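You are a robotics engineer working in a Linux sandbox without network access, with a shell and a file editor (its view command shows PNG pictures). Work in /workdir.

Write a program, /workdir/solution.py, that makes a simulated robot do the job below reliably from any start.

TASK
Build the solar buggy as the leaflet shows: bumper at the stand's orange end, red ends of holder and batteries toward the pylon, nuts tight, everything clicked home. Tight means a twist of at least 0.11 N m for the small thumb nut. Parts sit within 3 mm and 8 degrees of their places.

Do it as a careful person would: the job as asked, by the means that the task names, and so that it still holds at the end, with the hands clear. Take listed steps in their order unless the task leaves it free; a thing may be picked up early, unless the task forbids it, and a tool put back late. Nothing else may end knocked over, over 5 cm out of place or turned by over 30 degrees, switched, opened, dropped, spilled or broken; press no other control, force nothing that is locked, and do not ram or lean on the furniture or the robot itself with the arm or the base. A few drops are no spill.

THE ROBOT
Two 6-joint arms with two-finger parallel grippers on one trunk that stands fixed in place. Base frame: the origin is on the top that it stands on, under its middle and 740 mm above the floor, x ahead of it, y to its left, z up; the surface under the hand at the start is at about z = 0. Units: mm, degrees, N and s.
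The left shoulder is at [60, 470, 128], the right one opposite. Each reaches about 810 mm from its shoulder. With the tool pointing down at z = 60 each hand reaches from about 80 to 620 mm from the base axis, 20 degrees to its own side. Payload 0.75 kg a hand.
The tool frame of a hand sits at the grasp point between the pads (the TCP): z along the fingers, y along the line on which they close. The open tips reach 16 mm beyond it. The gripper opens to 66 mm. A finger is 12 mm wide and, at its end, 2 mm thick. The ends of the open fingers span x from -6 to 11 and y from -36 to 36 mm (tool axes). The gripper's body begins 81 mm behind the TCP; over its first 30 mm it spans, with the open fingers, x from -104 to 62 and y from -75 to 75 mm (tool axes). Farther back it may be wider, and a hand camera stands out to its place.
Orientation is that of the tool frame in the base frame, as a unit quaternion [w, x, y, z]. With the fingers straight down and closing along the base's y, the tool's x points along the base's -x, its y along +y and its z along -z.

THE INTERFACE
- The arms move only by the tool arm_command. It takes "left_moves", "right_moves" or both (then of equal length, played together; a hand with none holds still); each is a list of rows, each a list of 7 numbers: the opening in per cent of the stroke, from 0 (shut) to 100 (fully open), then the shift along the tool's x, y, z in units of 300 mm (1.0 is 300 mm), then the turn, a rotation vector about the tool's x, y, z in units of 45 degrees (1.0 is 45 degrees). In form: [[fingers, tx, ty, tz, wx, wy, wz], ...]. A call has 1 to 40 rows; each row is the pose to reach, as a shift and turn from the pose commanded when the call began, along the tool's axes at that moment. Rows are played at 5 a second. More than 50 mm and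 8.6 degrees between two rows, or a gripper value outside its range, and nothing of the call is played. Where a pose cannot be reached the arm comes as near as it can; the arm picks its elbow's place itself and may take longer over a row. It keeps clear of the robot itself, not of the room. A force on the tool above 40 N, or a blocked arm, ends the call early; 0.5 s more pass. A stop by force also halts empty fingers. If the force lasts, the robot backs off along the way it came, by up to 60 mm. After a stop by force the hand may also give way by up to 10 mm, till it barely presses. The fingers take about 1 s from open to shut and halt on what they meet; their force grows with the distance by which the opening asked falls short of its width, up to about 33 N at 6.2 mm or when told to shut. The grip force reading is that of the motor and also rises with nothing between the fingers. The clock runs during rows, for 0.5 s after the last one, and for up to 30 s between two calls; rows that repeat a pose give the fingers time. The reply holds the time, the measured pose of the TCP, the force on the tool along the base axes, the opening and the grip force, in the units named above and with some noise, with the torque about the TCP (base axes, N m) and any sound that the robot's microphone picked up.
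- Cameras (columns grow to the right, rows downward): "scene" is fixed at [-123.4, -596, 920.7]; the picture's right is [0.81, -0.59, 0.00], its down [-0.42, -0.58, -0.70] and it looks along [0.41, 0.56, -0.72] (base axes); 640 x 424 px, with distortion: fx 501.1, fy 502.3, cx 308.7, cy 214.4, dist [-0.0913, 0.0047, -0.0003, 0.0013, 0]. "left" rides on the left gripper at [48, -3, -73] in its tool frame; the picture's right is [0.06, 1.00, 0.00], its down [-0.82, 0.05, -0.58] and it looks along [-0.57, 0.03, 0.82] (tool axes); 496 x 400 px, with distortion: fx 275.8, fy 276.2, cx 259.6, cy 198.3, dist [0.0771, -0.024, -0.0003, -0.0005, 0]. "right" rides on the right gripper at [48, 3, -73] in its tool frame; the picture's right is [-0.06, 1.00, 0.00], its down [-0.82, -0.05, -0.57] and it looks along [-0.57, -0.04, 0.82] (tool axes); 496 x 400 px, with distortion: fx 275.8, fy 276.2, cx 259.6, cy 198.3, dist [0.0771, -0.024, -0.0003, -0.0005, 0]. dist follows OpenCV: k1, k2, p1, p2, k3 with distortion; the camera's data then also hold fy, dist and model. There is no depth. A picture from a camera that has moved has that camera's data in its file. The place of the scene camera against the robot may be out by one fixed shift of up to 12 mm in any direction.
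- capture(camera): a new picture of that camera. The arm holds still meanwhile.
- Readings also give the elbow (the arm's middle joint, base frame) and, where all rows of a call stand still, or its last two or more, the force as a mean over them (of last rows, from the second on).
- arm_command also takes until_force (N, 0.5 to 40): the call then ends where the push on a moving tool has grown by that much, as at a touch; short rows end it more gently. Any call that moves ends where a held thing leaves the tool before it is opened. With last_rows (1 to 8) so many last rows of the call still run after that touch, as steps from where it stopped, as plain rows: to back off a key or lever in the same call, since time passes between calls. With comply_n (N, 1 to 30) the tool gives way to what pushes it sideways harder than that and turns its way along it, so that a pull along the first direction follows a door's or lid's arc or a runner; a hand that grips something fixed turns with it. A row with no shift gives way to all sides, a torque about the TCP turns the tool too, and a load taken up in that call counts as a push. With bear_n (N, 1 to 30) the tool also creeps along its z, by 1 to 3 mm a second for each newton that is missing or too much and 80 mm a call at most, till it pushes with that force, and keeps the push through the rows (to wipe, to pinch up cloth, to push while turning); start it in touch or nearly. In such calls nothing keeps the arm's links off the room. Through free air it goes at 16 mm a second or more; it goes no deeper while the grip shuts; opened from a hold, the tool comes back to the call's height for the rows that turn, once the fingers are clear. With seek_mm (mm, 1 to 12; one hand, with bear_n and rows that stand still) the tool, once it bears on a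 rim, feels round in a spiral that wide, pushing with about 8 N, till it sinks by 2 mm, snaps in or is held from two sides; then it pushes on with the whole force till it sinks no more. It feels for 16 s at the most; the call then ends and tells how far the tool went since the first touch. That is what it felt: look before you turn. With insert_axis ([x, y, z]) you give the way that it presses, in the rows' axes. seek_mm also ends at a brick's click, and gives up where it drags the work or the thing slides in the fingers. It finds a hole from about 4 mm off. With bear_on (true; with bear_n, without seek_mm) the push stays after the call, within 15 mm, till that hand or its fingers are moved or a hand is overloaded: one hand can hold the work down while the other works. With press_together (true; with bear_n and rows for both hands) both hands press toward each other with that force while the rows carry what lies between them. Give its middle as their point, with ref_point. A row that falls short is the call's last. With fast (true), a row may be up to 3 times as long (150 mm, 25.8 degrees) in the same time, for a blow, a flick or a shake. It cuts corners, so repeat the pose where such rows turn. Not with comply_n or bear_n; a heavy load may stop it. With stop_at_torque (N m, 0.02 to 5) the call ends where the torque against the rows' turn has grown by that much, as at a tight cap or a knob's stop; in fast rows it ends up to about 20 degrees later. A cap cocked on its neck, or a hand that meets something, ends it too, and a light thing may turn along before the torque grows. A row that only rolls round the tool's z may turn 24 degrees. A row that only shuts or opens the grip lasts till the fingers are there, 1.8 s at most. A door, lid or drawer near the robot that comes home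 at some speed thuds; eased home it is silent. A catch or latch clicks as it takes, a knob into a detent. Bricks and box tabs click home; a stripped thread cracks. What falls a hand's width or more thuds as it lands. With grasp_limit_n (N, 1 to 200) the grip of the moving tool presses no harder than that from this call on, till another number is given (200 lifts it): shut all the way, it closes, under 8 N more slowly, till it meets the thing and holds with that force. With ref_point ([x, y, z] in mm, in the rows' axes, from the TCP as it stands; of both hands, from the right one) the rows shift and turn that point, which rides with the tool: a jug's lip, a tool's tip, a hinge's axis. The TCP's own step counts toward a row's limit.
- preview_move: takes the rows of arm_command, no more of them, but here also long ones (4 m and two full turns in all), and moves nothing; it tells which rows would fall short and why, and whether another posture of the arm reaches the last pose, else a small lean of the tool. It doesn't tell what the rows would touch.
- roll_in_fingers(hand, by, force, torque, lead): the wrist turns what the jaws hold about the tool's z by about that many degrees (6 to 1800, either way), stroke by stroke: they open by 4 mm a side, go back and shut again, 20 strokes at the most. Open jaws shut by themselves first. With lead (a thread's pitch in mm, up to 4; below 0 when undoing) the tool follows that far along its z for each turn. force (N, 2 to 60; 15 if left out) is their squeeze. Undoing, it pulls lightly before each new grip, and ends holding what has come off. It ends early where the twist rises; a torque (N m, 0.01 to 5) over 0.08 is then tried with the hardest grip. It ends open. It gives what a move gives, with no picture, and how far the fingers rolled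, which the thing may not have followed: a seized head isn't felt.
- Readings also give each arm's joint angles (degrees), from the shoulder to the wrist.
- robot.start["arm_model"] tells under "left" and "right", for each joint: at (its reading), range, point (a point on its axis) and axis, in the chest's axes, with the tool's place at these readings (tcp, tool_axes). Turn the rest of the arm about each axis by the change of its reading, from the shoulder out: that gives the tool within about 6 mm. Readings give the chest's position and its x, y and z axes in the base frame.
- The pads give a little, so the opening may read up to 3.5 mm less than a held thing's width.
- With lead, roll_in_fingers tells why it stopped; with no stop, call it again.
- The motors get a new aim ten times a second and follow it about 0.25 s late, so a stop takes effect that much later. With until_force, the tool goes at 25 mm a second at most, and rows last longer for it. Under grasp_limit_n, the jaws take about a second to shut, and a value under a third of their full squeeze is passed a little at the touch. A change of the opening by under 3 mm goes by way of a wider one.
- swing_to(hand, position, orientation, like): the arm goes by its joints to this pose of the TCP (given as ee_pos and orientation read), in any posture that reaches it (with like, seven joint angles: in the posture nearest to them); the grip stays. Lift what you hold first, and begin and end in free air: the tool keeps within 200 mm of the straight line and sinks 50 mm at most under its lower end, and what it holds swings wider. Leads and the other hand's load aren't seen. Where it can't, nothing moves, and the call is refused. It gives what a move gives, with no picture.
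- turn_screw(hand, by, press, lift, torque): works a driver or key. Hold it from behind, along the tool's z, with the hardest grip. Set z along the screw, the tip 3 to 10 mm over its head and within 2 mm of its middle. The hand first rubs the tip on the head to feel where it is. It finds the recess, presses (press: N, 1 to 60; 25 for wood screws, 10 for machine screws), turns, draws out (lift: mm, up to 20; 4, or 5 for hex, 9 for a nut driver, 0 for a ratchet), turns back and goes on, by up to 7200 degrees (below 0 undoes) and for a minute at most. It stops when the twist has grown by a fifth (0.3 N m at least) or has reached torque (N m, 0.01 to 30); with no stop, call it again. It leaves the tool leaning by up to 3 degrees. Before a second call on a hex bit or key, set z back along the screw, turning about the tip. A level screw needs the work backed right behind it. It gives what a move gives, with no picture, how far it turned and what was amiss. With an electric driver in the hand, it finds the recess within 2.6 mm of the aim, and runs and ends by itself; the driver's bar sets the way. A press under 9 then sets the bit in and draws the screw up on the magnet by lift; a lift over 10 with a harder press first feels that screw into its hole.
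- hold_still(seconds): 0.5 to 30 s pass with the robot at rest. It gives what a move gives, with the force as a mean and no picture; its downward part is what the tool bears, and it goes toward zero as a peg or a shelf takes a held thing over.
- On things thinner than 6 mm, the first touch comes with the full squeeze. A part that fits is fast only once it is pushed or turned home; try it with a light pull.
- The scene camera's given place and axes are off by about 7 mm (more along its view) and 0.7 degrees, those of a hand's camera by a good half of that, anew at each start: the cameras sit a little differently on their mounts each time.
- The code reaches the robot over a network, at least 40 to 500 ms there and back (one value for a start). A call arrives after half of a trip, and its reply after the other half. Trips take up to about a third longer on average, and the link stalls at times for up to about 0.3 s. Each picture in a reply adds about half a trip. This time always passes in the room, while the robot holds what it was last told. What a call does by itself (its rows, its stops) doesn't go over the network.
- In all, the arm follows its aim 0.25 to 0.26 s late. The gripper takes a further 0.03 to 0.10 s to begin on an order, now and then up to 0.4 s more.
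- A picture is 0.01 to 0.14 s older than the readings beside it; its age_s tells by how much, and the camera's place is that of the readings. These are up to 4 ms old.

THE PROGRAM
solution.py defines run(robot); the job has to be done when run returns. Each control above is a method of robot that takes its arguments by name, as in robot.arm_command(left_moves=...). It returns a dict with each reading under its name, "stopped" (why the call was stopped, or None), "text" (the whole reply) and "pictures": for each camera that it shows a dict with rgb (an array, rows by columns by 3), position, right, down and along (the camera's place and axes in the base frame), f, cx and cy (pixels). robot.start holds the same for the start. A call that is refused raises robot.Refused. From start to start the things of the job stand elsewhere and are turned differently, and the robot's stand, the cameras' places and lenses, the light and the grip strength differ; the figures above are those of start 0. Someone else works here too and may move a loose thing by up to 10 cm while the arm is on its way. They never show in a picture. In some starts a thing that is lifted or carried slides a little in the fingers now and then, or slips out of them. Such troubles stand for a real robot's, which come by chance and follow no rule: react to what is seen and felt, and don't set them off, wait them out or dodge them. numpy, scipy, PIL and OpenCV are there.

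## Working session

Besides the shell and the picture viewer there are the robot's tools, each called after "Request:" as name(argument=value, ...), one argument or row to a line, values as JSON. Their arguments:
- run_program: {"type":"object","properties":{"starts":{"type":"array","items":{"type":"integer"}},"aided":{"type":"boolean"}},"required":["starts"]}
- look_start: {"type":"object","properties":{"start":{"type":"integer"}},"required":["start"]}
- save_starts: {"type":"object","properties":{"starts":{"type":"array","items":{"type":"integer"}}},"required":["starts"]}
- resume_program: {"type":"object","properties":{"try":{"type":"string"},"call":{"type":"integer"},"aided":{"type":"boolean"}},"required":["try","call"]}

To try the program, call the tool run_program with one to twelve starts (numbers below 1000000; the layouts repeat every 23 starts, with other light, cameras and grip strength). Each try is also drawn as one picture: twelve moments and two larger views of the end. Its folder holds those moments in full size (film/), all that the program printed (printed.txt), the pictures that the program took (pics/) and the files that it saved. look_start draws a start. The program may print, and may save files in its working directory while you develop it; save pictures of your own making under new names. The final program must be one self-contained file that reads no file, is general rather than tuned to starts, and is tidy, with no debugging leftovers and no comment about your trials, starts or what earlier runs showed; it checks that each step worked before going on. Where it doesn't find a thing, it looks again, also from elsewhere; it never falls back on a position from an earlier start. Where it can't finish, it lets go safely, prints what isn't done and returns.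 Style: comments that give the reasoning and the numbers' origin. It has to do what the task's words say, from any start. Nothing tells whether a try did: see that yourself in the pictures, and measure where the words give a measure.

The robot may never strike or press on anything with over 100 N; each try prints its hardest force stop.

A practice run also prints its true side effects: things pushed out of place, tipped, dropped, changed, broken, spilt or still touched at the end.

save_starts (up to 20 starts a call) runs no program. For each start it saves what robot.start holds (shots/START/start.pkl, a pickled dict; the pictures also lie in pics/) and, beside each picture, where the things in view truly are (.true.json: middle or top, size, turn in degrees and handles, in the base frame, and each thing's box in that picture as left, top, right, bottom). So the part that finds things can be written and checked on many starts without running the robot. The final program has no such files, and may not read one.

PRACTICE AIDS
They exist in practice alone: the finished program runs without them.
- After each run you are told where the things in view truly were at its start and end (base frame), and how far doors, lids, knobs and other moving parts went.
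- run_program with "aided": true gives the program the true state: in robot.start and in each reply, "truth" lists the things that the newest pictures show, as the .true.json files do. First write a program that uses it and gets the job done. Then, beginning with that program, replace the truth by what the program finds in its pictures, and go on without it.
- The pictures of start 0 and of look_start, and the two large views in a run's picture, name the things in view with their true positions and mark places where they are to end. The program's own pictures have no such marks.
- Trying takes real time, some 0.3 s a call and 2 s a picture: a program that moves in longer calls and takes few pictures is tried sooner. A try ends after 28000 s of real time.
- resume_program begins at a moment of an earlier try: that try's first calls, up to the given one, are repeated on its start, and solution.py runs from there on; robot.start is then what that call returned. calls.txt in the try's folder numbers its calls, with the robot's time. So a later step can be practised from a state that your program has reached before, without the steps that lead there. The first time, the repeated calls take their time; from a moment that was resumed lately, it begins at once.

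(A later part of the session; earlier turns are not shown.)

View /workdir/tmp/m.png

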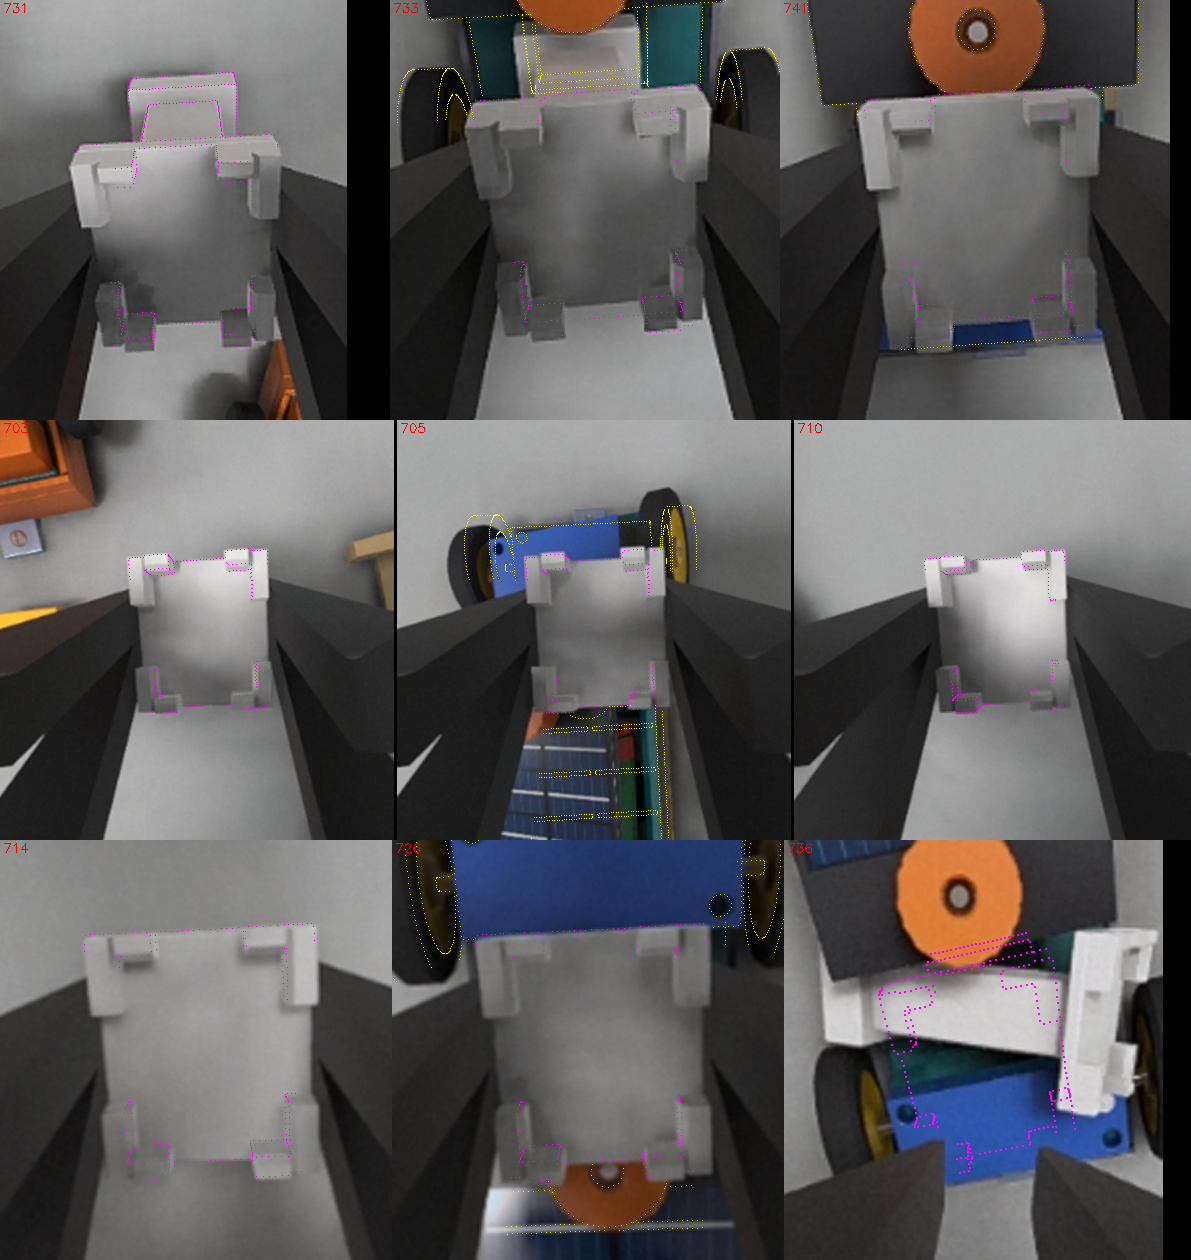

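```bash
cd /workdir; wc -l src/*.py; cat src/i_build.py
```

```text
    10 src/_head.py
    97 src/a_geometry.py
   143 src/b_solids.py
   194 src/c_parts.py
   309 src/d_vision.py
   263 src/e_arm.py
   391 src/f_world.py
   155 src/f_zstray.py
   427 src/g_plan.py
   212 src/h_table.py
   502 src/i_build.py
    13 src/z_run.py
  2716 total


# ------------------------------------------------------------------ building

BARE_STAND = Kind("stand", moved(STAND.pieces, shift(z=-STAND_TOP)), "wood orange", 360, raised=STAND_TOP)
PADS = shift(PAD_X, 0, 12)  # where the fingers touch a part
PITCH = 0.8  # of the posts' M5 thread
# Offsets at which the propeller's hole is offered to the shaft: the middle twice, then a spiral out to 1.8 mm.
TRIES = [np.zeros(3)] * 2 + [0.5 * math.sqrt(k) * spin("z", 137.5 * k)[:3, 0] for k in range(1, 14)]
TWIST = 0.16  # N m: the 0.11 asked for, with room for the error of the torque reading
CATCHES = {CHASSIS: (KEEPER, BUMPER, SWITCH, HOLDER, PYLON), HOLDER: (BATTERY,), PYLON: (CLIP,)}  # what clicks onto what
STROKE_END = 140.0  # the wrist rolls from minus this to plus this, well within its range


def press(arm, forces, out):
    """Pushes ever harder until a catch clicks. A level push would tip the buggy, so it is aimed down toward the bumper."""
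    for force in forces:
        if not arm.clicked:
            arm.push(-force * unit(out + 0.3 * UP))
            note("press", force, arm.force, arm.clicked)  # dev


class Load:
    """A part in the fingers: its pose in the tool frame, and that pose's covariance."""

    def __init__(self, arm, grasp, t):
        self.arm, self.grasp, self.kind, self.pose = arm, grasp, grasp.kind, t
        self.covariance = self.spread([0.8, 0.5, 0.8], [0.7, 1.5, 0.7])
        self.mask = self.edges = None

    def points(self):
        return apply(self.pose, skin(self.kind))

    def thing(self, shot):
        return Thing(self.kind, shot.tool() @ self.pose)

    def spread(self, mm, degrees):
        """Covariance from standard deviations at the pads, along the tool's axes."""
        pinched = carry_twist(inverse(PADS) @ self.pose)
        return pinched @ spread(mm, degrees) @ pinched.T

    def is_held(self):
        return self.grasp.width - 5 < self.arm.gap < self.grasp.width + 3

    def check(self):
        if not self.is_held():
            raise Trouble("the %s has left the fingers" % self.kind.name)

    def has_slid(self, view):
        """The camera rides on the hand, so a part that sits firm keeps its edges on the same rows."""
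        self.check()
        edges = view.level_edges()
        match = {rows: np.corrcoef(self.edges, np.roll(edges, -rows, 0)[self.mask])[0, 1] for rows in range(-12, 13)}
        return match[0] < max(0.2, 0.5 * max(match.values()))

    def measure(self, shot, others, plain=False):
        """Sees how the part sits in the fingers. plain: only the table is behind it, so all its edges can be trusted."""
        self.check()
        if self.mask is not None and not self.has_slid(shot.view):
            return note("steady", shot=shot, held=self.pose)  # dev
            return
        to_camera, scene = inverse(self.arm.mount), shot.scene(others)
        # A part slides mostly along the fingers, or swings between the pads. The fewer its edges, the more likely a chance fit.
        tries = [(0, self.covariance, 3, 0.05)] * (self.mask is None)
        tries += [(0, self.covariance + self.spread([1.2, 0.3, 3], [0.7, 3, 0.7]), 14, 0.025)]
        tries += [(swing, self.spread([3, 0.5, 3], [1.5, 8, 1.5]), 14, 0) for swing in (0, -14, 14, -28, 28)]
        fits = []
        for swing, covariance, reach, favour in tries:
            if favour or plain and abs(swing) < 20 or max(entry[1].quality for entry in fits) < 0.5:
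                guess = to_camera @ PADS @ spin("y", swing) @ inverse(PADS) @ self.pose
                found = fit(shot.view, self.kind.solid, guess, covariance, reach, scene)
                most_runs = max([found.runs] + [entry[1].runs for entry in fits[:1]])
                fits.append((found.quality * min(1, 2 * found.runs / (most_runs + 1)) + favour * (1 + 40 / (found.runs + 5)), found, covariance))
        _, found, covariance = max(fits, key=lambda entry: entry[0])
        seen = self.arm.mount @ found.pose
        change = twist_between(PADS, seen @ inverse(self.pose) @ PADS)  # dev
        note("in hand" if self.mask is None else "SLID", np.array([f[1].quality for f in fits]), found.runs, change[:3], change[3:] / DEG, shot=shot, held=seen)  # dev
        self.pose, self.covariance = seen, np.linalg.inv(np.linalg.inv(covariance) + found.information / 2)
        self.mask = shot.covered([self.thing(shot)]) & (cv2.erode(shot.view.free, np.ones((9, 1))) > 0)
        self.edges = shot.view.level_edges()[self.mask]


class Builder(Table):
    def __init__(self, robot):
        super().__init__(robot)
        self.built, self.load, self.last_seen = [], None, None

    def frame(self):
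        return self.buggy.pose if self.buggy else self.stand.pose @ shift(z=STAND_TOP)

    def planner(self, step, *without, pressing=False):
        return Planner(self.arms, step, self.frame(), self.room(*without), pressing)

    def plan(self, step):
        """The next move, and the thing that it is made with: a part for this step, or one that is in its way."""
        def best(things, moves):
            move = cheapest_move(moves)
            return move and (things[moves.index(move)], move)
        parts = [thing for thing in self.loose if thing.kind is step.kind]
        found = best(parts, [self.planner(step, thing).onward(thing.pose) for thing in parts])
        places = [apply(self.frame() @ step.seat, step.kind.solid.middle), parts[0].centre()]
        for other in sorted(self.loose, key=lambda thing: np.linalg.norm(places - thing.centre(), axis=1).min())[:5]:
            if not found and other not in parts and self.planner(step, parts[0], other).onward(parts[0].pose):
                own_step = next(later for later in STEPS if later.kind is other.kind)
                found = best([other], [self.planner(own_step, other).stopover(other.pose, other.kind.rests[0])])
        found = found or best(parts, [self.planner(step, thing).drag(thing.pose) for thing in parts])
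        if not found and not parts[0].rest:  # fresh pictures may show it to lie otherwise
            self.take_up(parts[0])
            raise Trouble("the %s can't be gripped as it seems to lie" % step.kind.name)
        if not found:
            raise Lost("there is no way to bring the %s to its place" % step.kind.name)
        note("plan", found[0].kind.name, found[1].start.arm.name, getattr(found[1].goal, "tilt", found[1].goal), found[1].cost, found[0].pose[:2, 3], found[1].end.part[:2, 3], found[1].start.opening, found[1].end.opening, np.degrees(np.arccos(-np.array([(s.part @ s.grasp.pose)[2, 2] for s in found[1][1:3]]))).round(), found[1].start.grasp.pose[:3, 3])  # dev
        return found

    def take_up(self, thing):
        """From here on the part counts as missing until it is built in or laid down."""
        self.loose.remove(thing)
        self.last_seen = thing.centre()

    def confirm(self, shot, thing):
        """Checks a part that is about to be touched; gives its pose as this arm sees it."""
        found = shot.sight(thing, self.things(), 2, 3)
        seen = shot.camera() @ found.pose
        note("hover", found.quality, found.likeness, found.runs, (seen - thing.pose)[:3, 3], shot=shot, thing=thing.pose)  # dev
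        # In the hand's shadow a part may show poorly; one that has just been seen from four sides is believed sooner.
        if found.quality < (0.53 if thing.rest and not thing.was_sought else 0.42):
            raise Trouble("the %s isn't where it was" % thing.kind.name)
        thing.pose = laid_down(thing, seen).pose
        return pose(seen[:3, 3], thing.pose[:3, :3])

    def reach_for(self, thing, start):
        """Brings the hand to just before a part. Gives the part's pose as this arm sees it."""
        arm, hold = start.arm, start.grasp.pose
        self.use(arm)
        arm.opening = start.opening
        self.tried.append(start.part @ hold)
        self.travel(arm, start.part @ hold @ shift(z=-HOVER))
        self.take_up(thing)
        arm.line(self.confirm(self.look(arm), thing) @ hold @ shift(z=-22), 10)
        part = self.confirm(self.look(arm), thing)
        arm.settle(part @ hold @ shift(z=-16), (part @ hold)[:3, 2], within=0.6)
        return part

    def drag(self, thing, start, end):
        """Slides a part along the table under the fingertips. It may turn on the way, so it is looked for afterward."""
        arm, way = start.arm, pose(end.part[:3, 3] - start.part[:3, 3])
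        touch = shift(z=-1) @ self.reach_for(thing, start) @ start.grasp.pose
        arm.opening = start.grasp.width
        arm.line(touch, 3, touching=True)
        bend = arm.bend(-5 * UP)
        arm.play([q + bend for q in [arm.q] * 3 + arm.straight(arm.q, way @ touch, 5)], touching=True)
        note("dragged", arm.tool()[:3, 3] - (way @ touch)[:3, 3], arm.force)  # dev
        self.last_seen = apply(way, thing.centre())
        self.let_go(arm.opening)

    def pick(self, thing, start):
        arm, grasp = start.arm, start.grasp
        part = self.reach_for(thing, start)
        target = part @ grasp.pose
        arm.line(target, 4)
        # Only 2 mm of the propeller's hub rise above its blades, and 3.5 of a panel above the table: the tips rest on these.
        if thing.kind is PROPELLER and thing.pose[2, 2] > 0 or thing.centre()[2] < 3:
            arm.line(target @ shift(z=2), 2, touching=True)
        note("at grasp", twist_between(target, arm.tool())[:3])  # dev
        if np.linalg.norm((arm.tool() - target)[:3, 3]) > 6:
            raise Trouble("the hand can't get at the %s" % thing.kind.name)
        arm.grip(0, grasp_limit_n=200)
        held = inverse(arm.tool()) @ part
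        note("shut", arm.gap, grasp.width, twist_between(target, arm.tool())[:3])  # dev
        self.load = Load(arm, grasp, shift(y=-apply(held, grasp.pinch.frame[:3, 3])[1]) @ held)
        if not self.load.is_held():
            raise Trouble("the fingers missed the %s" % thing.kind.name)
        arm.line(pose((CARRY_HEIGHT + 5) * (UP if thing.rest else self.way_free())) @ arm.tool(), 10)
        self.load.measure(self.look(arm, grasp.width), self.things(), plain=True)

    def way_free(self):
        """The direction in which a held part comes free of what it fell on. Straight up, it might hook under something."""
        arm, room = self.load.arm, self.room()
        points = apply(arm.tool(), np.vstack([self.load.points(), hand_points(round(arm.gap))[:, :3]]))
        ways = [UP] + [unit(UP + 1.5 * spin("z", yaw)[:3, 0]) for yaw in range(0, 360, 45)]
        return max(ways, key=lambda way: 2 * way[2] + np.mean([room.distances(points + mm * way, 3.0).min() for mm in range(6, 31, 4)]))

    def bring(self, t):
        """Carries the held part to a pose."""
        load = self.load
        own = next(step for step in STEPS if step.kind is load.kind)
        catches = [((load.pose @ inverse(own.seat) @ step.seat)[:3, 3], thing.pose[:3, 3])
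                   for step in STEPS if step.kind in CATCHES.get(load.kind, ()) for thing in self.loose if thing.kind is step.kind]
        self.carry(load.arm, t @ inverse(load.pose), load.points(), catches)

    def put_down(self, end, rest):
        load, arm = self.load, self.load.arm
        self.bring(shift(z=CARRY_HEIGHT + 2) @ end.part)
        load.measure(self.look(arm, load.grasp.width), self.things(), plain=True)
        target = end.part @ inverse(load.pose)
        arm.line(shift(z=5) @ target, 8)
        arm.line(shift(z=-1) @ target, 2, touching=True)
        note("put down", twist_between(target, arm.tool())[:3])  # dev
        thing = laid_down(Thing(load.kind, end.part, rest), arm.tool() @ load.pose)
        self.last_seen = thing.centre()
        if rest.stable:
            self.loose.append(thing)
        self.let_go(end.opening)

    def let_go(self, opening):
        arm, self.load = self.busy, None
        arm.relax()
        was = arm.tool()
        arm.grip(opening)
        note("opened", twist_between(was, arm.tool())[:3], arm.gap)  # dev
        arm.line(backed_off(was), 10)

    def frame_in(self, shot, *extra, before=None):
        """The chassis's pose as this arm sees it, or, before it is on the stand, the place for it.

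        before: what this arm saw a moment ago, in case it is now hidden."""
        base = self.buggy or Thing(BARE_STAND, self.frame())
        others = [*extra] + self.things(None if self.buggy else self.stand)
        found = shot.sight(base, others, 1.5, 0.7)
        if found.quality < 0.5:
            found = max(found, shot.sight(base, others, 4, 2), key=lambda f: f.quality)
        frame = shot.camera() @ found.pose
        change = twist_between(base.pose, frame)  # dev
        note("base", found.quality, found.runs, change[:3], change[3:] / DEG, shot=shot, frame=frame)  # dev
        if before is not None and (found.runs < 60 or found.quality < 0.42):
            return before
        if found.quality < 0.42:
            raise Trouble("the %s can't be made out" % base.kind.name)
        return frame

    def step_aside(self):
        """Moves a wide part 50 mm to the side, where it doesn't hide what it goes onto."""
        arm, across = self.load.arm, -50 * np.sign(self.frame()[0, 1]) * self.frame()[:3, 1]
        for up, side in itertools.product((0, 25, 50), (1, -1)):
            goal = arm.solve(pose(side * across + up * UP) @ arm.tool(), arm.q)
            if arm.margin(goal) > 0 and self.shortfall(arm, [goal], self.load.points(), 8) <= 0:
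                return arm.glide(goal)

    def line_up(self, step, seat, out):
        """Brings the part to just before its seat's mouth, on pictures of both the part and what it goes onto.

        Gives the tool's pose for a seated part, or None if it slid or clicked in meanwhile."""
        load, arm = self.load, self.load.arm
        above, is_wide = arm.q, step.kind in (CHASSIS, PANEL)
        if is_wide:
            self.step_aside()
        shot = self.look(arm, load.grasp.width)
        load.measure(shot, self.things())
        frame = self.frame_in(shot, load.thing(shot))
        if is_wide:
            arm.glide(above)
        # An outstretched arm may miss by 5 mm at the first go, so that is made farther out.
        arm.settle(pose((step.lead_in + 11) * out) @ frame @ seat @ inverse(load.pose), -out, tries=1)
        for _ in range(3):
            arm.settle(pose((step.lead_in + 4) * out) @ frame @ seat @ inverse(load.pose), -out)
            if arm.clicked:
                return None
            shot = self.look(arm, load.grasp.width)
            if load.has_slid(shot.view):
                return note("slid near the seat", shot=shot, held=load.pose)  # dev
                return None
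            if step.kind is not CHASSIS:
                frame = self.frame_in(shot, load.thing(shot), before=frame)
            target = frame @ seat @ inverse(load.pose)
            off = arm.tool()[:3, 3] - target[:3, 3]
            note("off", off, twist_between(target, arm.tool())[3:] / DEG, shot=shot, held=load.pose)  # dev
            if np.linalg.norm(np.cross(off, out)) < 0.7 and np.linalg.norm(twist_between(target, arm.tool())[3:]) < 2 * DEG:
                break
        return target

    def insert(self, step, target, out):
        """Pushes the held part toward its seat, and gives how far from it the hand has stopped (0 at a click)."""
        arm = self.load.arm

        def short():
            return 0.0 if arm.clicked else (arm.tool()[:3, 3] - target[:3, 3]) @ out
        arm.line(pose(max(step.lead_in - 6, -1.0) * out) @ target, 2, touching=True)
        note("in", arm.tool()[:3, 3] - target[:3, 3], arm.force, arm.gap, arm.clicked)  # dev
        if not step.has_entered(short()):
            if np.linalg.norm(np.cross(arm.tool()[:3, 3] - target[:3, 3], out)) > 1.8:  # it has skidded on the rim
                arm.settle(pose((short() + 3) * out) @ target, -out)
            arm.seek(14, -out, 3)
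            note("sought", arm.tool()[:3, 3] - target[:3, 3], arm.force, arm.gap, arm.clicked)  # dev
        if step.has_entered(short()) and short() > step.depth + 1:
            arm.line(pose((step.depth - 1 - short()) * out) @ arm.tool(), 3, touching=True)
            note("moved", arm.tool()[:3, 3] - target[:3, 3], arm.force, arm.clicked)  # dev
        if step.has_entered(short()) and step.clicks:
            press(arm, step.forces[:1], out)
            note("pressed", arm.tool()[:3, 3] - target[:3, 3], arm.force, arm.gap, arm.clicked)  # dev
        return short()

    def push_on_shaft(self, step, target, out):
        """Like insert, for the propeller. Its hole catches the shaft only within 0.8 mm, and the level hand strays by as much.

        Feeling round under load would lever the pylon out, so it is offered again and again with a light touch."""
        arm = self.load.arm
        for offset in TRIES:
            aim = pose(target[:3, :3] @ offset) @ target
            arm.settle(pose((step.lead_in + 2.5) * out) @ aim, -out)
            self.load.check()
            arm.line(pose(out) @ aim, 2, touching=True)
            note("peck", offset[:2], arm.tool()[:3, 3] - target[:3, 3], arm.force @ out, arm.clicked)  # dev
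            if (arm.tool()[:3, 3] - target[:3, 3]) @ out < 2.5:  # against the shaft's tip, the hand stays 3 to 5 mm short
                press(arm, step.forces, out)
            if arm.clicked:
                return 0.0
            arm.line(pose((step.lead_in + 2.5) * out) @ aim, 3)
        return np.inf

    def screw_down(self, seat, end):
        """Runs a nut down its thread stroke by stroke, and tightens it."""
        arm, hold, left = end.arm, end.grasp.pose, THREAD
        self.load = None
        arm.relax()
        for _ in range(16):
            arm.grip(end.opening)
            arm.line(shift(z=7) @ arm.tool())  # the hand sags as it rolls, and a fingertip could catch on the panel's edge
            arm.relax()
            arm.roll(-STROKE_END, 23)
            shot = self.look(arm)
            nut = shift(z=max(left, 0)) @ seat
            post = self.frame_in(shot, Thing(NUT, self.frame() @ nut))
            own = shot.sight(Thing(NUT, post @ nut), self.things(), 1.5, 1)  # dev
            note("nut", left, own.quality, (inverse(post @ seat) @ shot.camera() @ own.pose)[:3, 3], arm.tool()[:3, 3] - (post @ seat @ hold)[:3, 3], [(t["centre"], t["yaw"]) for t in SPY.truth if "nut" in t["name"] and t["centre"][2] > 50])  # dev
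            post = NUT.nearest_twin(post @ seat, arm.tool() @ inverse(hold))
            arm.settle(shift(z=2) @ post @ hold, within=0.5)
            arm.relax()
            # With a light grip the fingers slip before a fast stroke can strain the thread.
            arm.grip(0, grasp_limit_n=10)
            stopped = arm.roll(STROKE_END, 15, stop_at_torque=0.07)
            left -= PITCH * (arm.wrist() + STROKE_END) / 360
            note("stroke", stopped, arm.wrist(), arm.gap, arm.tool()[:3, 3] - (post @ hold)[:3, 3])  # dev
            if stopped and arm.wrist() < STROKE_END - 40:
                arm.grip(0, grasp_limit_n=200)
                before = arm.wrist()
                tight = arm.roll(min(before + 100, STROKE_END), 2.6, stop_at_torque=TWIST)
                note("tighten", tight, arm.wrist() - before, arm.force)  # dev
                if tight:
                    return
        raise Lost("a nut turns without getting tight")

    def enter(self, step, end, seat, out):
        """Takes the held part into its seat's mouth, and gives how far from home it has stopped."""
        load, arm = self.load, self.load.arm
        ready = drawn_out(end.part, out, step.lead_in + 25)
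        insert = self.push_on_shaft if step.kind is PROPELLER else self.insert
        self.bring(ready)
        arm.clicked = False
        self.tried.append(end.part @ end.grasp.pose)
        for _ in range(4):
            try:
                target = self.line_up(step, seat, out)
                short = np.inf if target is None else insert(step, target, out)
            except Trouble:
                if not arm.clicked:
                    raise
            if arm.clicked or step.has_entered(short):
                return 0.0 if arm.clicked else short
            arm.line(ready @ inverse(load.pose), 5)
        raise Trouble("the %s won't go into its place" % step.kind.name)

    def seat(self, step, end):
        """Puts the held part in and lets go. Tells whether it is home."""
        arm, seat, out = end.arm, inverse(self.frame()) @ end.part, (self.frame() @ step.seat)[:3, 2]
        short = self.enter(step, end, seat, out)
        if step.kind is NUT:
            self.screw_down(seat, end)
        # A part that has entered is never pulled back: its catch might hold and lift the whole buggy.
        self.let_go(end.opening)
        if step.kind is NUT or arm.clicked or not step.clicks and short < 1.3:
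            return self.add(step, seat, arm)
        self.loose.append(Thing(step.kind, pose(max(short, 0) * out) @ end.part, None))
        return False

    def in_mouth(self, step, thing):
        """The seat (in the chassis's frame) whose mouth the part stands in, or None."""
        seat = step.kind.nearest_twin(self.frame() @ step.seat, thing.pose)
        if step.kind is PROPELLER:
            seat = seat @ spin("z", heading(inverse(seat) @ thing.pose))
        out, off = (self.frame() @ step.seat)[:3, 2], thing.centre() - apply(seat, thing.solid.middle)
        if (np.linalg.norm(np.cross(off, out)) < 3.5 and -3 < off @ out < step.lead_in
                and np.linalg.norm(twist_between(seat, thing.pose)[3:]) < 14 * DEG):
            return inverse(self.frame()) @ seat

    def finish(self, step, thing, seat):
        """Brings a part home that stands in its seat's mouth, with the fingertips. Tells whether it is home."""
        end, out = self.planner(step, thing, pressing=step.kind is not NUT).ending(), (self.frame() @ step.seat)[:3, 2]
        if not end:
            raise Trouble("there is no room to press the %s" % step.kind.name)
        arm, hold = end.arm, inverse(self.frame()) @ end.part @ end.grasp.pose
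        self.use(arm)
        arm.opening = end.opening
        self.tried.append(self.frame() @ hold)
        high = (thing.centre() - apply(self.frame() @ seat, thing.solid.middle)) @ out
        self.travel(arm, drawn_out(self.frame() @ hold, out, high + 35))
        self.take_up(thing)
        shot = self.look(arm)
        self.confirm(shot, thing)
        target = self.frame_in(shot, thing) @ hold
        if step.kind is NUT:
            arm.line(pose(THREAD * out) @ target, 6)
            self.screw_down(seat, end)
            self.let_go(end.opening)
            return self.add(step, seat, arm)
        arm.opening = end.grasp.width
        arm.settle(pose((high + 6) * out) @ target, -out)
        arm.line(pose(-1.5 * out) @ target, 2, touching=True)
        press(arm, step.forces, out)
        note("tips", arm.tool()[:3, 3] - target[:3, 3], arm.force, arm.clicked)  # dev
        short = (arm.tool()[:3, 3] - target[:3, 3]) @ out
        arm.relax()
        arm.line(drawn_out(target, out, 40), 8)
        arm.grip(STROKE / 2)
        if arm.clicked or short < 1.5:
            return self.add(step, seat, arm)
        self.loose.append(Thing(step.kind, pose(short * out) @ self.frame() @ seat, None))
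        return False

    def add(self, step, seat, arm=None):
        """Takes a part for built in, and sees where the buggy has come to stand."""
        self.built.append((step, seat))
        pieces = [piece for done, t in self.built for piece in moved(done.kind.pieces, t)]
        self.buggy = Thing(Kind("buggy", pieces, "teal", 360, raised=STAND_TOP), self.frame())
        if arm:
            self.buggy.pose = laid_down(self.buggy, self.frame_in(self.look(arm), before=self.frame())).pose
        return True

    def recover(self):
        """After a trouble: backs off, and lays a part that is still held on the table."""
        arm, load = self.busy, self.load
        if not arm:
            return
        if load:
            self.last_seen = apply(arm.tool() @ load.pose, load.kind.solid.middle)
        if load and not load.is_held():
            self.load, load = None, None
        back = shift(z=15) @ arm.tool() if load else backed_off(arm.tool(), 40)
        if arm.margin(arm.solve(back, arm.q)) > -3:
            arm.line(back, 10)
        if load:
            planner = self.planner(next(step for step in STEPS if step.kind is load.kind))
            held = Stance(arm, Grasp(load.kind, load.grasp.pinch, inverse(load.pose), 0))
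            # Where the fingertips stand out below the part, it is let go a little above the table.
            rests = load.kind.rests[:1] + [Rest(shift(z=high), 0) for high in (4, 10)] + load.kind.rests[1:]
            move = next(filter(None, (planner.stopover(None, rest, held) for rest in rests)), None)
            if not move:
                raise Lost("there is no place to lay the %s down" % load.kind.name)
            self.put_down(move.end, move.goal)

    def missing(self):
        """The kinds of the parts still to be built in whose places aren't known."""
        needed = collections.Counter(step.kind for step in STEPS[len(self.built):])
        return list((needed - collections.Counter(thing.kind for thing in self.loose)).elements())

    def advance(self, step, may_press):
        """One move toward a step's end. Tells whether it was a press on a part in its seat's mouth."""
        for kind in self.missing():
            self.search(kind, self.last_seen)
        for thing in self.loose:
            seat = self.in_mouth(step, thing) if thing.kind is step.kind and may_press else None
            if seat is not None:
                self.finish(step, thing, seat)
                return True
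        thing, move = self.plan(step)
        if move.goal == "drag":
            self.drag(thing, move.start, move.end)
        else:
            self.pick(thing, move.start)
            self.seat(step, move.end) if move.goal == "seat" else self.put_down(move.end, move.goal)
        return False

    def perform(self, step):
        """Does one step of the leaflet, with fresh attempts where something goes wrong."""
        done, presses, troubled, self.tried = len(self.built) + 1, 0, False, []
        for _ in range(25):
            try:
                if troubled:
                    self.recover()
                presses, troubled = presses + 1 if self.advance(step, presses < 2) else 0, False
            except Trouble as trouble:
                print("%s; trying again" % trouble)
                note("TROUBLE", trouble, self.busy.tool()[:3, 3])  # dev
                troubled = True
            if len(self.built) == done:
                return
        raise Lost("the %s couldn't be fitted" % step.kind.name)

    def lower_and_let_go(self):
        """The last resort for a held part: straight down onto whatever is under it."""
        arm, ground = self.busy, widened(np.maximum(relief(self.things()), self.heights), 6)
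        points = apply(arm.tool(), np.vstack([hand_points(round(arm.gap))[:, :3], self.load.points()]))
        arm.line(shift(z=min(0, 2 - (points[:, 2] - height_at(ground, points)).min())) @ arm.tool(), 8)
        self.let_go(self.load.grasp.width + 10)

    def withdraw(self):
        """Lays down what is still held, and takes the working hand back to its side."""
        for action in (self.recover, self.lower_and_let_go):
            with contextlib.suppress(Trouble, Lost):
                if self.load:
                    action()
        with contextlib.suppress(Trouble):
            self.park()
```

```bash
cd /workdir; cat src/f_world.py
```

```text
# --------------------------------------------------------------------- world
# Where things lie and how the arms are out of true is worked out together, from
# all pictures that show things at rest.

FLAT = [0, 1, 5]  # the parts of a twist that are free on the table: x, y and heading
SHOT_SPREAD = spread(1.0, 0.3)  # what is left of an arm's error once it is calibrated


class Thing:
    """Something of a kind at a pose in the base frame; rest is how it lies on the table, or None if it doesn't."""

    def __init__(self, kind, t, rest="as laid out"):
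        self.kind, self.solid, self.pose = kind, kind.solid, t
        self.rest = kind.laid_out if rest == "as laid out" else rest
        self.was_sought = False

    def spread(self, mm, degrees):
        """Covariance of its twist: on the table it is free mainly along that."""
        if self.rest:
            turned = carry_twist(pose(axes=self.pose[:3, :3]))
            return turned @ spread([mm, mm, 1.5], [0.5, 0.5, degrees]) @ turned.T
        centred = carry_twist(pose(-self.solid.middle))
        return centred @ spread(mm, degrees) @ centred.T

    def centre(self):
        return apply(self.pose, self.solid.middle)


def shows(name, paints, upward):
    """Which faces show a paint. White stands out from the table only on those that the light falls on."""
    return (paints == PAINT_INDEX[name]) & ((upward > 0.6) | (name != "white"))


class Shot:
    """A hand camera's picture, with the joint angles that it was taken at."""

    def __init__(self, arm, q, gap, picture):
        self.arm, self.q, self.gap = arm, q, gap
        self.view = View(picture, arm.gains, inverse(arm.mount), gap)
        self.twist = np.zeros(6)
        self.sightings = []
        self.n = SPY and SPY.n  # dev

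    def tool(self):
        return twisted(self.arm.tool(self.q), self.twist)

    def camera(self):
        return self.tool() @ self.arm.mount

    def project(self, points):
        """Pixels of points in the base frame, and which of them are in view."""
        seen = apply(inverse(self.camera()), points)
        pixels = self.view.pixels(seen)
        return pixels, self.view.is_free(pixels) & (np.abs(seen[..., :2]).max(-1) < 1.1 * seen[..., 2])

    def share_in_view(self, thing):
        corners = apply(thing.pose, (thing.solid.corners + 0.2 * thing.solid.middle) / 1.2)
        return self.project(corners)[1].mean()

    def scene(self, things, near=None):
        """The things as seen from this camera; with near, only those in line with that one."""
        to_camera = inverse(self.camera())

        def overlaps(a, b):
            to_a, to_b = apply(to_camera, a.centre()), apply(to_camera, b.centre())
            sizes = a.solid.radius / np.linalg.norm(to_a) + b.solid.radius / np.linalg.norm(to_b)
            return a is not b and angle_between(to_a, to_b) * DEG < 1.2 * sizes
        return [(thing.solid, to_camera @ thing.pose) for thing in things if near is None or overlaps(thing, near)]

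    def covered(self, things, margin=2, paint=None):
        """Mask of the pixels that these things take up, or those pieces of them that can show a paint."""
        mask = np.zeros_like(self.view.free)
        for solid, t in self.scene(things):
            chosen = np.isin(solid.paints, [PAINT_INDEX[paint], PAINT_INDEX["print"]]) if paint else slice(None)
            for corners in apply(t, solid.corners).reshape(-1, 8, 3)[chosen]:
                if corners[:, 2].min() > 10:
                    cv2.fillConvexPoly(mask, cv2.convexHull(self.view.pixels(corners).round().astype(np.int32)), 1)
        return cv2.dilate(mask, np.ones((2 * margin + 1,) * 2, np.uint8)) > 0

    def on_plane(self, pixels, z):
        """Where the pixels' rays meet the level plane at z, and the area there that each covers."""
        camera, rays = self.camera(), self.view.rays(pixels)
        down = np.maximum(-(rays @ camera[2, :3]), 0.05)
        reach = (camera[2, 3] - z) / down
        return apply(camera, rays * reach[:, None]), (reach / self.view.focal[0]) ** 2 * rays[:, 2] ** 3 / down

    def window(self, solid, t, margin=3, most=900):
        """An even sample of the free pixels around a solid."""
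        corners = self.view.pixels(apply(t, solid.corners))
        low = np.maximum(corners.min(0) - margin, 0).astype(int)
        high = np.minimum(corners.max(0) + margin, self.view.free.shape[::-1]).astype(int)
        step = max(1, math.ceil(math.sqrt(np.prod(np.maximum(high - low, 0)) / most)))
        v, u = (k.ravel() for k in np.mgrid[low[1]:max(high[1], low[1]):step, low[0]:max(high[0], low[0]):step])
        free = self.view.free[v, u] > 0
        return u[free], v[free]

    def colour_match(self, kind, t, others=()):
        """How well the kind's paints at t (in the camera) cover the pixels of their colours, 0 to 1."""
        u, v = self.window(kind.solid, t, 4)
        if not len(u):
            return 0.0
        _, paint, normal, owner = cast([(kind.solid, t), *others], self.view.rays(np.c_[u, v]))
        both = either = 0
        for name in kind.colours:
            drawn = (owner == 0) & shows(name, paint, normal @ self.camera()[2, :3])
            seen = self.view.matches(name)[v, u] & (owner <= 0)
            both, either = both + (drawn & seen).sum(), either + (drawn | seen).sum()
        return both / (either + 1)

    def sight(self, thing, others, mm=3.0, degrees=3.0):
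        """Fits a thing that lies within some mm and degrees of its pose."""
        t, scene = inverse(self.camera()) @ thing.pose, self.scene(others, thing)
        reach = min(1.5 + 2 * mm * self.view.focal[0] / np.linalg.norm(apply(t, thing.solid.middle)), 16)
        found = fit(self.view, thing.solid, t, thing.spread(mm, degrees), reach, scene)
        found.likeness = found.quality * self.colour_match(thing.kind, found.pose, scene) ** 0.5
        return found


@functools.lru_cache(None)
def key_face(kind):
    """Middle and area of a laid-out part's first colour as seen from straight above."""
    solid = kind.solid
    step, eye = max(0.5, solid.radius / 40), 5000 * UP
    x, y = np.meshgrid(*(np.arange(solid.low[k] + step / 2, solid.high[k], step) for k in (0, 1)))
    rays = unit(np.c_[x.ravel(), y.ravel(), 0 * x.ravel()] - eye)
    depth, paint, _ = solid.cast(eye, rays)
    keyed = np.isfinite(depth) & (paint == PAINT_INDEX[kind.colours[0]])
    return apply(kind.laid_out.pose, (eye + rays[keyed] * depth[keyed, None]).mean(0)), keyed.sum() * step ** 2


def on_the_table(point):
    """The part of the table that the arms can reach."""
    return 30 < point[0] < 740 and abs(point[1]) < 620


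def guesses(shot, kind, mask):
    """For each patch in a mask of the first colour: (overlap, thing) for poses that would cover it, best first."""
    joined = cv2.morphologyEx(mask.astype(np.uint8), cv2.MORPH_CLOSE, np.ones((3, 3), np.uint8))
    count, labels, stats, _ = cv2.connectedComponentsWithStats(joined)
    middle, area = key_face(kind)
    to_camera = inverse(shot.camera())
    for label in range(1, count):
        if stats[label, 4] < 8:
            continue
        v, u = np.nonzero(labels == label)
        thinning = 1 + len(u) // 500
        points, cover = shot.on_plane(np.c_[u, v][::thinning], middle[2])
        centre = cover @ points / cover.sum()
        if not 0.3 < cover.sum() * thinning / area < 3 + 60 * middle[2] / area or not on_the_table(centre):
            continue
        if kind.solid.radius > 55:
            x, y = np.linalg.eigh(np.cov(points[:, :2].T, aweights=cover))[1][:, 1]
            yaws = math.degrees(math.atan2(y, x)) + np.arange(0, kind.symmetry, 90 if kind is AXLE else 180)
        else:
            yaws = np.arange(0, kind.symmetry or 1, 18)
        found = []
        for yaw in yaws:
            t = on_table(*centre[:2], yaw) @ shift(-middle[0], -middle[1]) @ kind.laid_out.pose
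            overlap = 0
            for _ in range(4 if kind.solid.radius > 100 else 2):
                u, v = shot.window(kind.solid, to_camera @ t, 6, 500)
                if not len(u):
                    break
                _, paint, normal, _ = cast([(kind.solid, to_camera @ t)], shot.view.rays(np.c_[u, v]))
                drawn = shows(kind.colours[0], paint, normal @ to_camera[:3, 2])
                if not drawn.any():
                    break
                overlap = (drawn & mask[v, u]).sum() / (drawn | (labels[v, u] == label)).sum()
                there, cover = shot.on_plane(np.c_[u, v][drawn], centre[2])
                t = shift(*centre - cover @ there / cover.sum()) @ t
            found.append((overlap * (0.5 + shot.colour_match(kind, to_camera @ t)) / 1.5, Thing(kind, t)))
        yield sorted(found, key=lambda pair: -pair[0])


def laid_down(thing, t):
    """The thing at the pose nearest to t that its rest allows."""
    if not thing.rest:
        return Thing(thing.kind, t, None)
    level = t @ inverse(thing.rest.pose)
    return Thing(thing.kind, on_table(level[0, 3], level[1, 3], heading(level)) @ thing.rest.pose, thing.rest)


def adjust(arms, shots, rounds=4):
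    """Least squares over the arms' errors, the sighted things' places and each picture's own small error."""
    shots = [shot for shot in shots if shot.sightings]
    things = list(dict.fromkeys(thing for shot in shots for thing, _ in shot.sightings))
    first_thing = 18 * len(arms)
    size = first_thing + 3 * len(things)
    for round_number in range(rounds):
        stiffness = np.r_[np.tile(Arm.ERROR_SIZES ** -2.0, len(arms)), np.tile([1e-4, 1e-4, 1.0], len(things))]
        normal, pull = np.diag(stiffness), np.zeros(size)
        pull[:first_thing] = -stiffness[:first_thing] * np.concatenate([arm.errors for arm in arms])
        eliminated = []
        for shot in shots:
            tool, arm_rows = shot.tool(), shot.arm.error_rows(shot.q)
            own = np.linalg.inv(SHOT_SPREAD)
            own_pull, mixed = -own @ shot.twist, np.zeros((6, size))
            for thing, found in shot.sightings:
                expected = inverse(tool @ shot.arm.mount) @ thing.pose
                seen = thing.kind.nearest_twin(found.pose, expected)
                change = carry_twist(inverse(found.pose) @ seen)
                weight = np.linalg.inv(change @ np.linalg.inv(found.information + 1e-6 * np.eye(6)) @ change.T + spread(0.15, 0.1))
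                miss = twist_between(expected, seen)
                if round_number:
                    weight /= 1 + miss @ weight @ miss / 12
                by_tool, rows = -carry_twist(inverse(tool) @ thing.pose), np.zeros((6, size))
                rows[:, 18 * arms.index(shot.arm):][:, :18] = by_tool @ arm_rows
                rows[:, first_thing + 3 * things.index(thing):][:, :3] = carry_twist(thing.rest.pose)[:, FLAT]
                normal += rows.T @ weight @ rows
                pull += rows.T @ weight @ miss
                own += by_tool.T @ weight @ by_tool
                own_pull += by_tool.T @ weight @ miss
                mixed += by_tool.T @ weight @ rows
            eliminated.append(np.linalg.solve(own, np.c_[own_pull, mixed]))
            pull -= mixed.T @ eliminated[-1][:, 0]
            normal -= mixed.T @ eliminated[-1][:, 1:]
        step = np.linalg.solve(normal, pull)
        for k, arm in enumerate(arms):
            arm.errors = arm.errors + step[18 * k:][:18]
        for k, thing in enumerate(things):
            x, y, yaw = step[first_thing + 3 * k:][:3]
            thing.pose = thing.pose @ inverse(thing.rest.pose) @ on_table(x, y, yaw / DEG) @ thing.rest.pose
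        for shot, solved in zip(shots, eliminated):
            shot.twist = shot.twist + solved[:, 0] - solved[:, 1:] @ step


def find_landmark(shots, kind):
    """Finds the stand or the chassis while the arms' errors are still unknown; notes the sightings."""
    sightings = []
    for shot in shots:
        for options in guesses(shot, kind, shot.view.matches(kind.colours[0])):
            if options[0][0] > 0.45:
                found = max((fit_from_afar(shot.view, kind.solid, inverse(shot.camera()) @ thing.pose, spread(10, 3), 12)
                             for _, thing in options), key=lambda f: f.quality)
                if found.quality > 0.55:
                    sightings.append((shot, found))
    if not sightings:
        return None
    shot, best = max(sightings, key=lambda pair: pair[1].quality ** 3 * pair[1].runs)
    thing = laid_down(Thing(kind, np.eye(4)), shot.camera() @ best.pose)
    for shot, found in sightings:
        off = twist_between(thing.pose, shot.camera() @ found.pose)
        if np.linalg.norm(off[:3]) < 90 and abs(off[5]) < 25 * DEG:
            shot.sightings.append((thing, found))
    return thing


def clear_views(shots, thing, others, most):
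    """The pictures that show the thing best: near, whole and not hidden behind the others."""
    ranked = []
    for shot in shots:
        share = shot.share_in_view(thing)
        if share > 0.3:
            middle = apply(inverse(shot.camera()), thing.centre())
            distance = np.linalg.norm(middle)
            hidden = cast(shot.scene(others, thing), unit(middle)[None])[0][0] < distance - thing.solid.radius
            if distance < 600 and not hidden:
                ranked.append((share ** 2 / distance, shot))
    return [shot for _, shot in sorted(ranked, key=lambda pair: -pair[0])[:most]]


def find(shots, kind, known):
    """Candidates for a part that lies as laid out, among what the known things don't explain: (likeness, thing), best first."""
    seeds = []
    for shot in shots:
        # A tall part is mostly seen in front of others, so for it only those of its own colour are left out.
        ignored = shot.covered(known, 2, kind.colours[0] if kind.solid.high[2] > 50 else None)
        # A black part in a shadow stands out only by being darker still.
        for paint in ("black", "shaded black") if kind.colours[0] == "black" else kind.colours[:1]:
            for options in guesses(shot, kind, shot.view.matches(paint) & ~ignored):
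                seeds += [(overlap * shot.share_in_view(thing), shot, thing) for overlap, thing in options[:3] if overlap > 0.2]
    candidates, tried = [], []
    for _, shot, thing in sorted(seeds, key=lambda seed: -seed[0]):
        def close(other, mm, degrees):
            off = twist_between(thing.pose, kind.nearest_twin(other.pose, thing.pose))
            return np.linalg.norm(off[:3]) < mm and np.linalg.norm(off[3:]) < degrees * DEG
        if sum(close(other, 15, 360) for other in tried) >= 6 or len(tried) >= 30 or any(
                close(other, 8, 25) and likeness > 0.6 for likeness, other in candidates):
            continue
        tried.append(thing)
        found = shot.sight(thing, known, 3, 12)
        if found.likeness > 0.3:
            thing = laid_down(thing, shot.camera() @ found.pose)
            views = [other for other in clear_views(shots, thing, known, 5) if other is not shot][:4]
            likenesses = [found.likeness] + [other.sight(thing, known, 4, 4).likeness for other in views]
            # Shadows or fingers may spoil a view or two.
            candidates.append((np.mean(sorted(likenesses)[-3:]) * (1 - 0.15 / len(likenesses)), thing))
    distinct = []
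    for likeness, thing in sorted(candidates, key=lambda pair: -pair[0]):
        if all(np.linalg.norm(other.centre() - thing.centre()) > min(kind.solid.high - kind.solid.low) for _, other in distinct):
            distinct.append((likeness, thing))
    return distinct


def resight(shots, things, others, mm):
    """Notes the things' sightings afresh in the pictures that show them best."""
    for thing in things:
        for shot in shots:
            shot.sightings = [pair for pair in shot.sightings if pair[0] is not thing]
        large = thing.solid.radius > 100
        for shot in clear_views(shots, thing, others, 16 if large else 7):
            found = shot.sight(thing, others, mm, 1 if large else 3)
            if found.quality > 0.5 and found.runs >= (60 if large else 10):
                shot.sightings.append((thing, found))


# ----------------------------------------------------------------- obstacles

GRID = 3.0
GRID_X, GRID_Y = np.meshgrid(np.arange(30, 800, GRID), np.arange(-700, 760, GRID), indexing="ij")


def votes(shots, masks, points):
    """In how many pictures each point falls on the mask."""
    count = np.zeros(len(points))
    for shot, mask in zip(shots, masks):
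        pixels, in_view = shot.project(points)
        count += in_view & View.lies_on(mask, pixels)
    return count


def find_leaflets(shots):
    """A leaflet stands where the table looks warm, like paper; its sheet leans back from the front edge."""
    floor = np.stack([GRID_X, GRID_Y, 0 * GRID_X], -1)
    warmth, total = 0 * GRID_X, 0 * GRID_X + 1e-9
    for shot in shots:
        pixels, in_view = shot.project(floor)
        light, a, b = shot.view.read(cv2.GaussianBlur(shot.view.features, (0, 0), 1.0), pixels).transpose(2, 0, 1)
        weight = (in_view & (light > 60) & (np.hypot(a, b) < 0.14 * light)) / ((floor - shot.camera()[:3, 3]) ** 2).sum(-1)
        warmth, total = warmth + weight * (0.34 * a + 0.94 * b) / (light + 12), total + weight
    # Paper's warmth is about 0.04 and the table's 0.
    foot = cv2.morphologyEx(np.uint8(warmth > 0.022 * total), cv2.MORPH_OPEN, np.ones((3, 3)))
    _, labels, stats, _ = cv2.connectedComponentsWithStats(cv2.morphologyEx(foot, cv2.MORPH_CLOSE, np.ones((3, 3))))
    leaflets = []
    for label in np.flatnonzero(stats[1:, 4] * GRID ** 2 > 12000) + 1:
        cells = np.c_[GRID_X[labels == label], GRID_Y[labels == label]]
        # The front edge is the line facing the robot with most cells right behind it and fewest before it.
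        options = []
        for yaw in np.arange(-8, 8.1, 0.5):
            depth = cells @ spin("z", yaw)[:2, 0]
            options += [(((depth >= front) & (depth < front + 15)).sum() - 2 * ((depth < front) & (depth > front - 15)).sum(), yaw, front)
                        for front in depth.min() + np.arange(0, 90, 1.5)]
        _, yaw, front = max(options)
        depth, side = (cells @ spin("z", yaw)[:2, :2]).T
        ends = np.percentile(side[(depth > front) & (depth < front + 60)], [0.5, 99.5])
        if front > 400:
            leaflets.append(Thing(leaflet(ends[1] - ends[0] + 6), spin("z", yaw) @ shift(front - 1.5, ends.mean())))
    return leaflets


def relief(things):
    """The heights of the things over the grid."""
    heights, cells = np.zeros(GRID_X.size), np.c_[GRID_X.ravel(), GRID_Y.ravel(), 0 * GRID_X.ravel()]
    for thing in things:
        corners = apply(thing.pose, thing.solid.corners)
        under = np.flatnonzero(((cells >= corners.min(0)) & (cells <= corners.max(0)))[:, :2].all(1))
        eye = thing.centre() + 1e5 * UP
        rays = unit(cells[under] - eye)
        depth = thing.solid.cast(apply(inverse(thing.pose), eye), rays @ thing.pose[:3, :3])[0]
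        heights[under] = np.maximum(heights[under], eye[2] + depth * rays[:, 2])
    return heights.reshape(GRID_X.shape).astype(np.float32)


def widened(heights, mm):
    return cv2.dilate(heights, cv2.getStructuringElement(cv2.MORPH_ELLIPSE, (2 * round(mm / GRID) + 1,) * 2))


def height_at(heights, points):
    i, j = (np.clip((points[..., k] - grid[0, 0]) / GRID + 0.5, 0, grid.shape[k] - 1).astype(int)
            for k, grid in enumerate((GRID_X, GRID_Y)))
    return heights[i, j]


def clutter(shots, known):
    """Heights of whatever else stands on the table: all that no picture shows to be bare table or air."""
    covers = [shot.covered(known, 3) for shot in shots]
    bare = [cv2.erode(shot.view.matches("table").astype(np.uint8), np.ones((3, 3))) for shot in shots]
    solid = [~(shot.view.matches("table") | cover) for shot, cover in zip(shots, covers)]
    heights, cells = np.zeros(GRID_X.size), np.arange(GRID_X.size)
    for z in range(2, 90, 6):
        points = np.c_[GRID_X.ravel()[cells], GRID_Y.ravel()[cells], 0 * cells + z]
        cells = cells[(votes(shots, bare, points) == 0) & (votes(shots, solid, points) >= 2)]
        heights[cells] = z + 4
    heights = heights.reshape(GRID_X.shape).astype(np.float32)
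    # Shadows at the foot of known things aren't clutter.
    cells = np.c_[GRID_X[heights > 0], GRID_Y[heights > 0], 0 * GRID_X[heights > 0] + 3]
    nearest = np.min([thing.solid.distance(apply(inverse(thing.pose), cells)) for thing in known], 0)
    heights[heights > 0] *= nearest > 6
    return cv2.morphologyEx(heights, cv2.MORPH_OPEN, np.ones((2, 2)))
```

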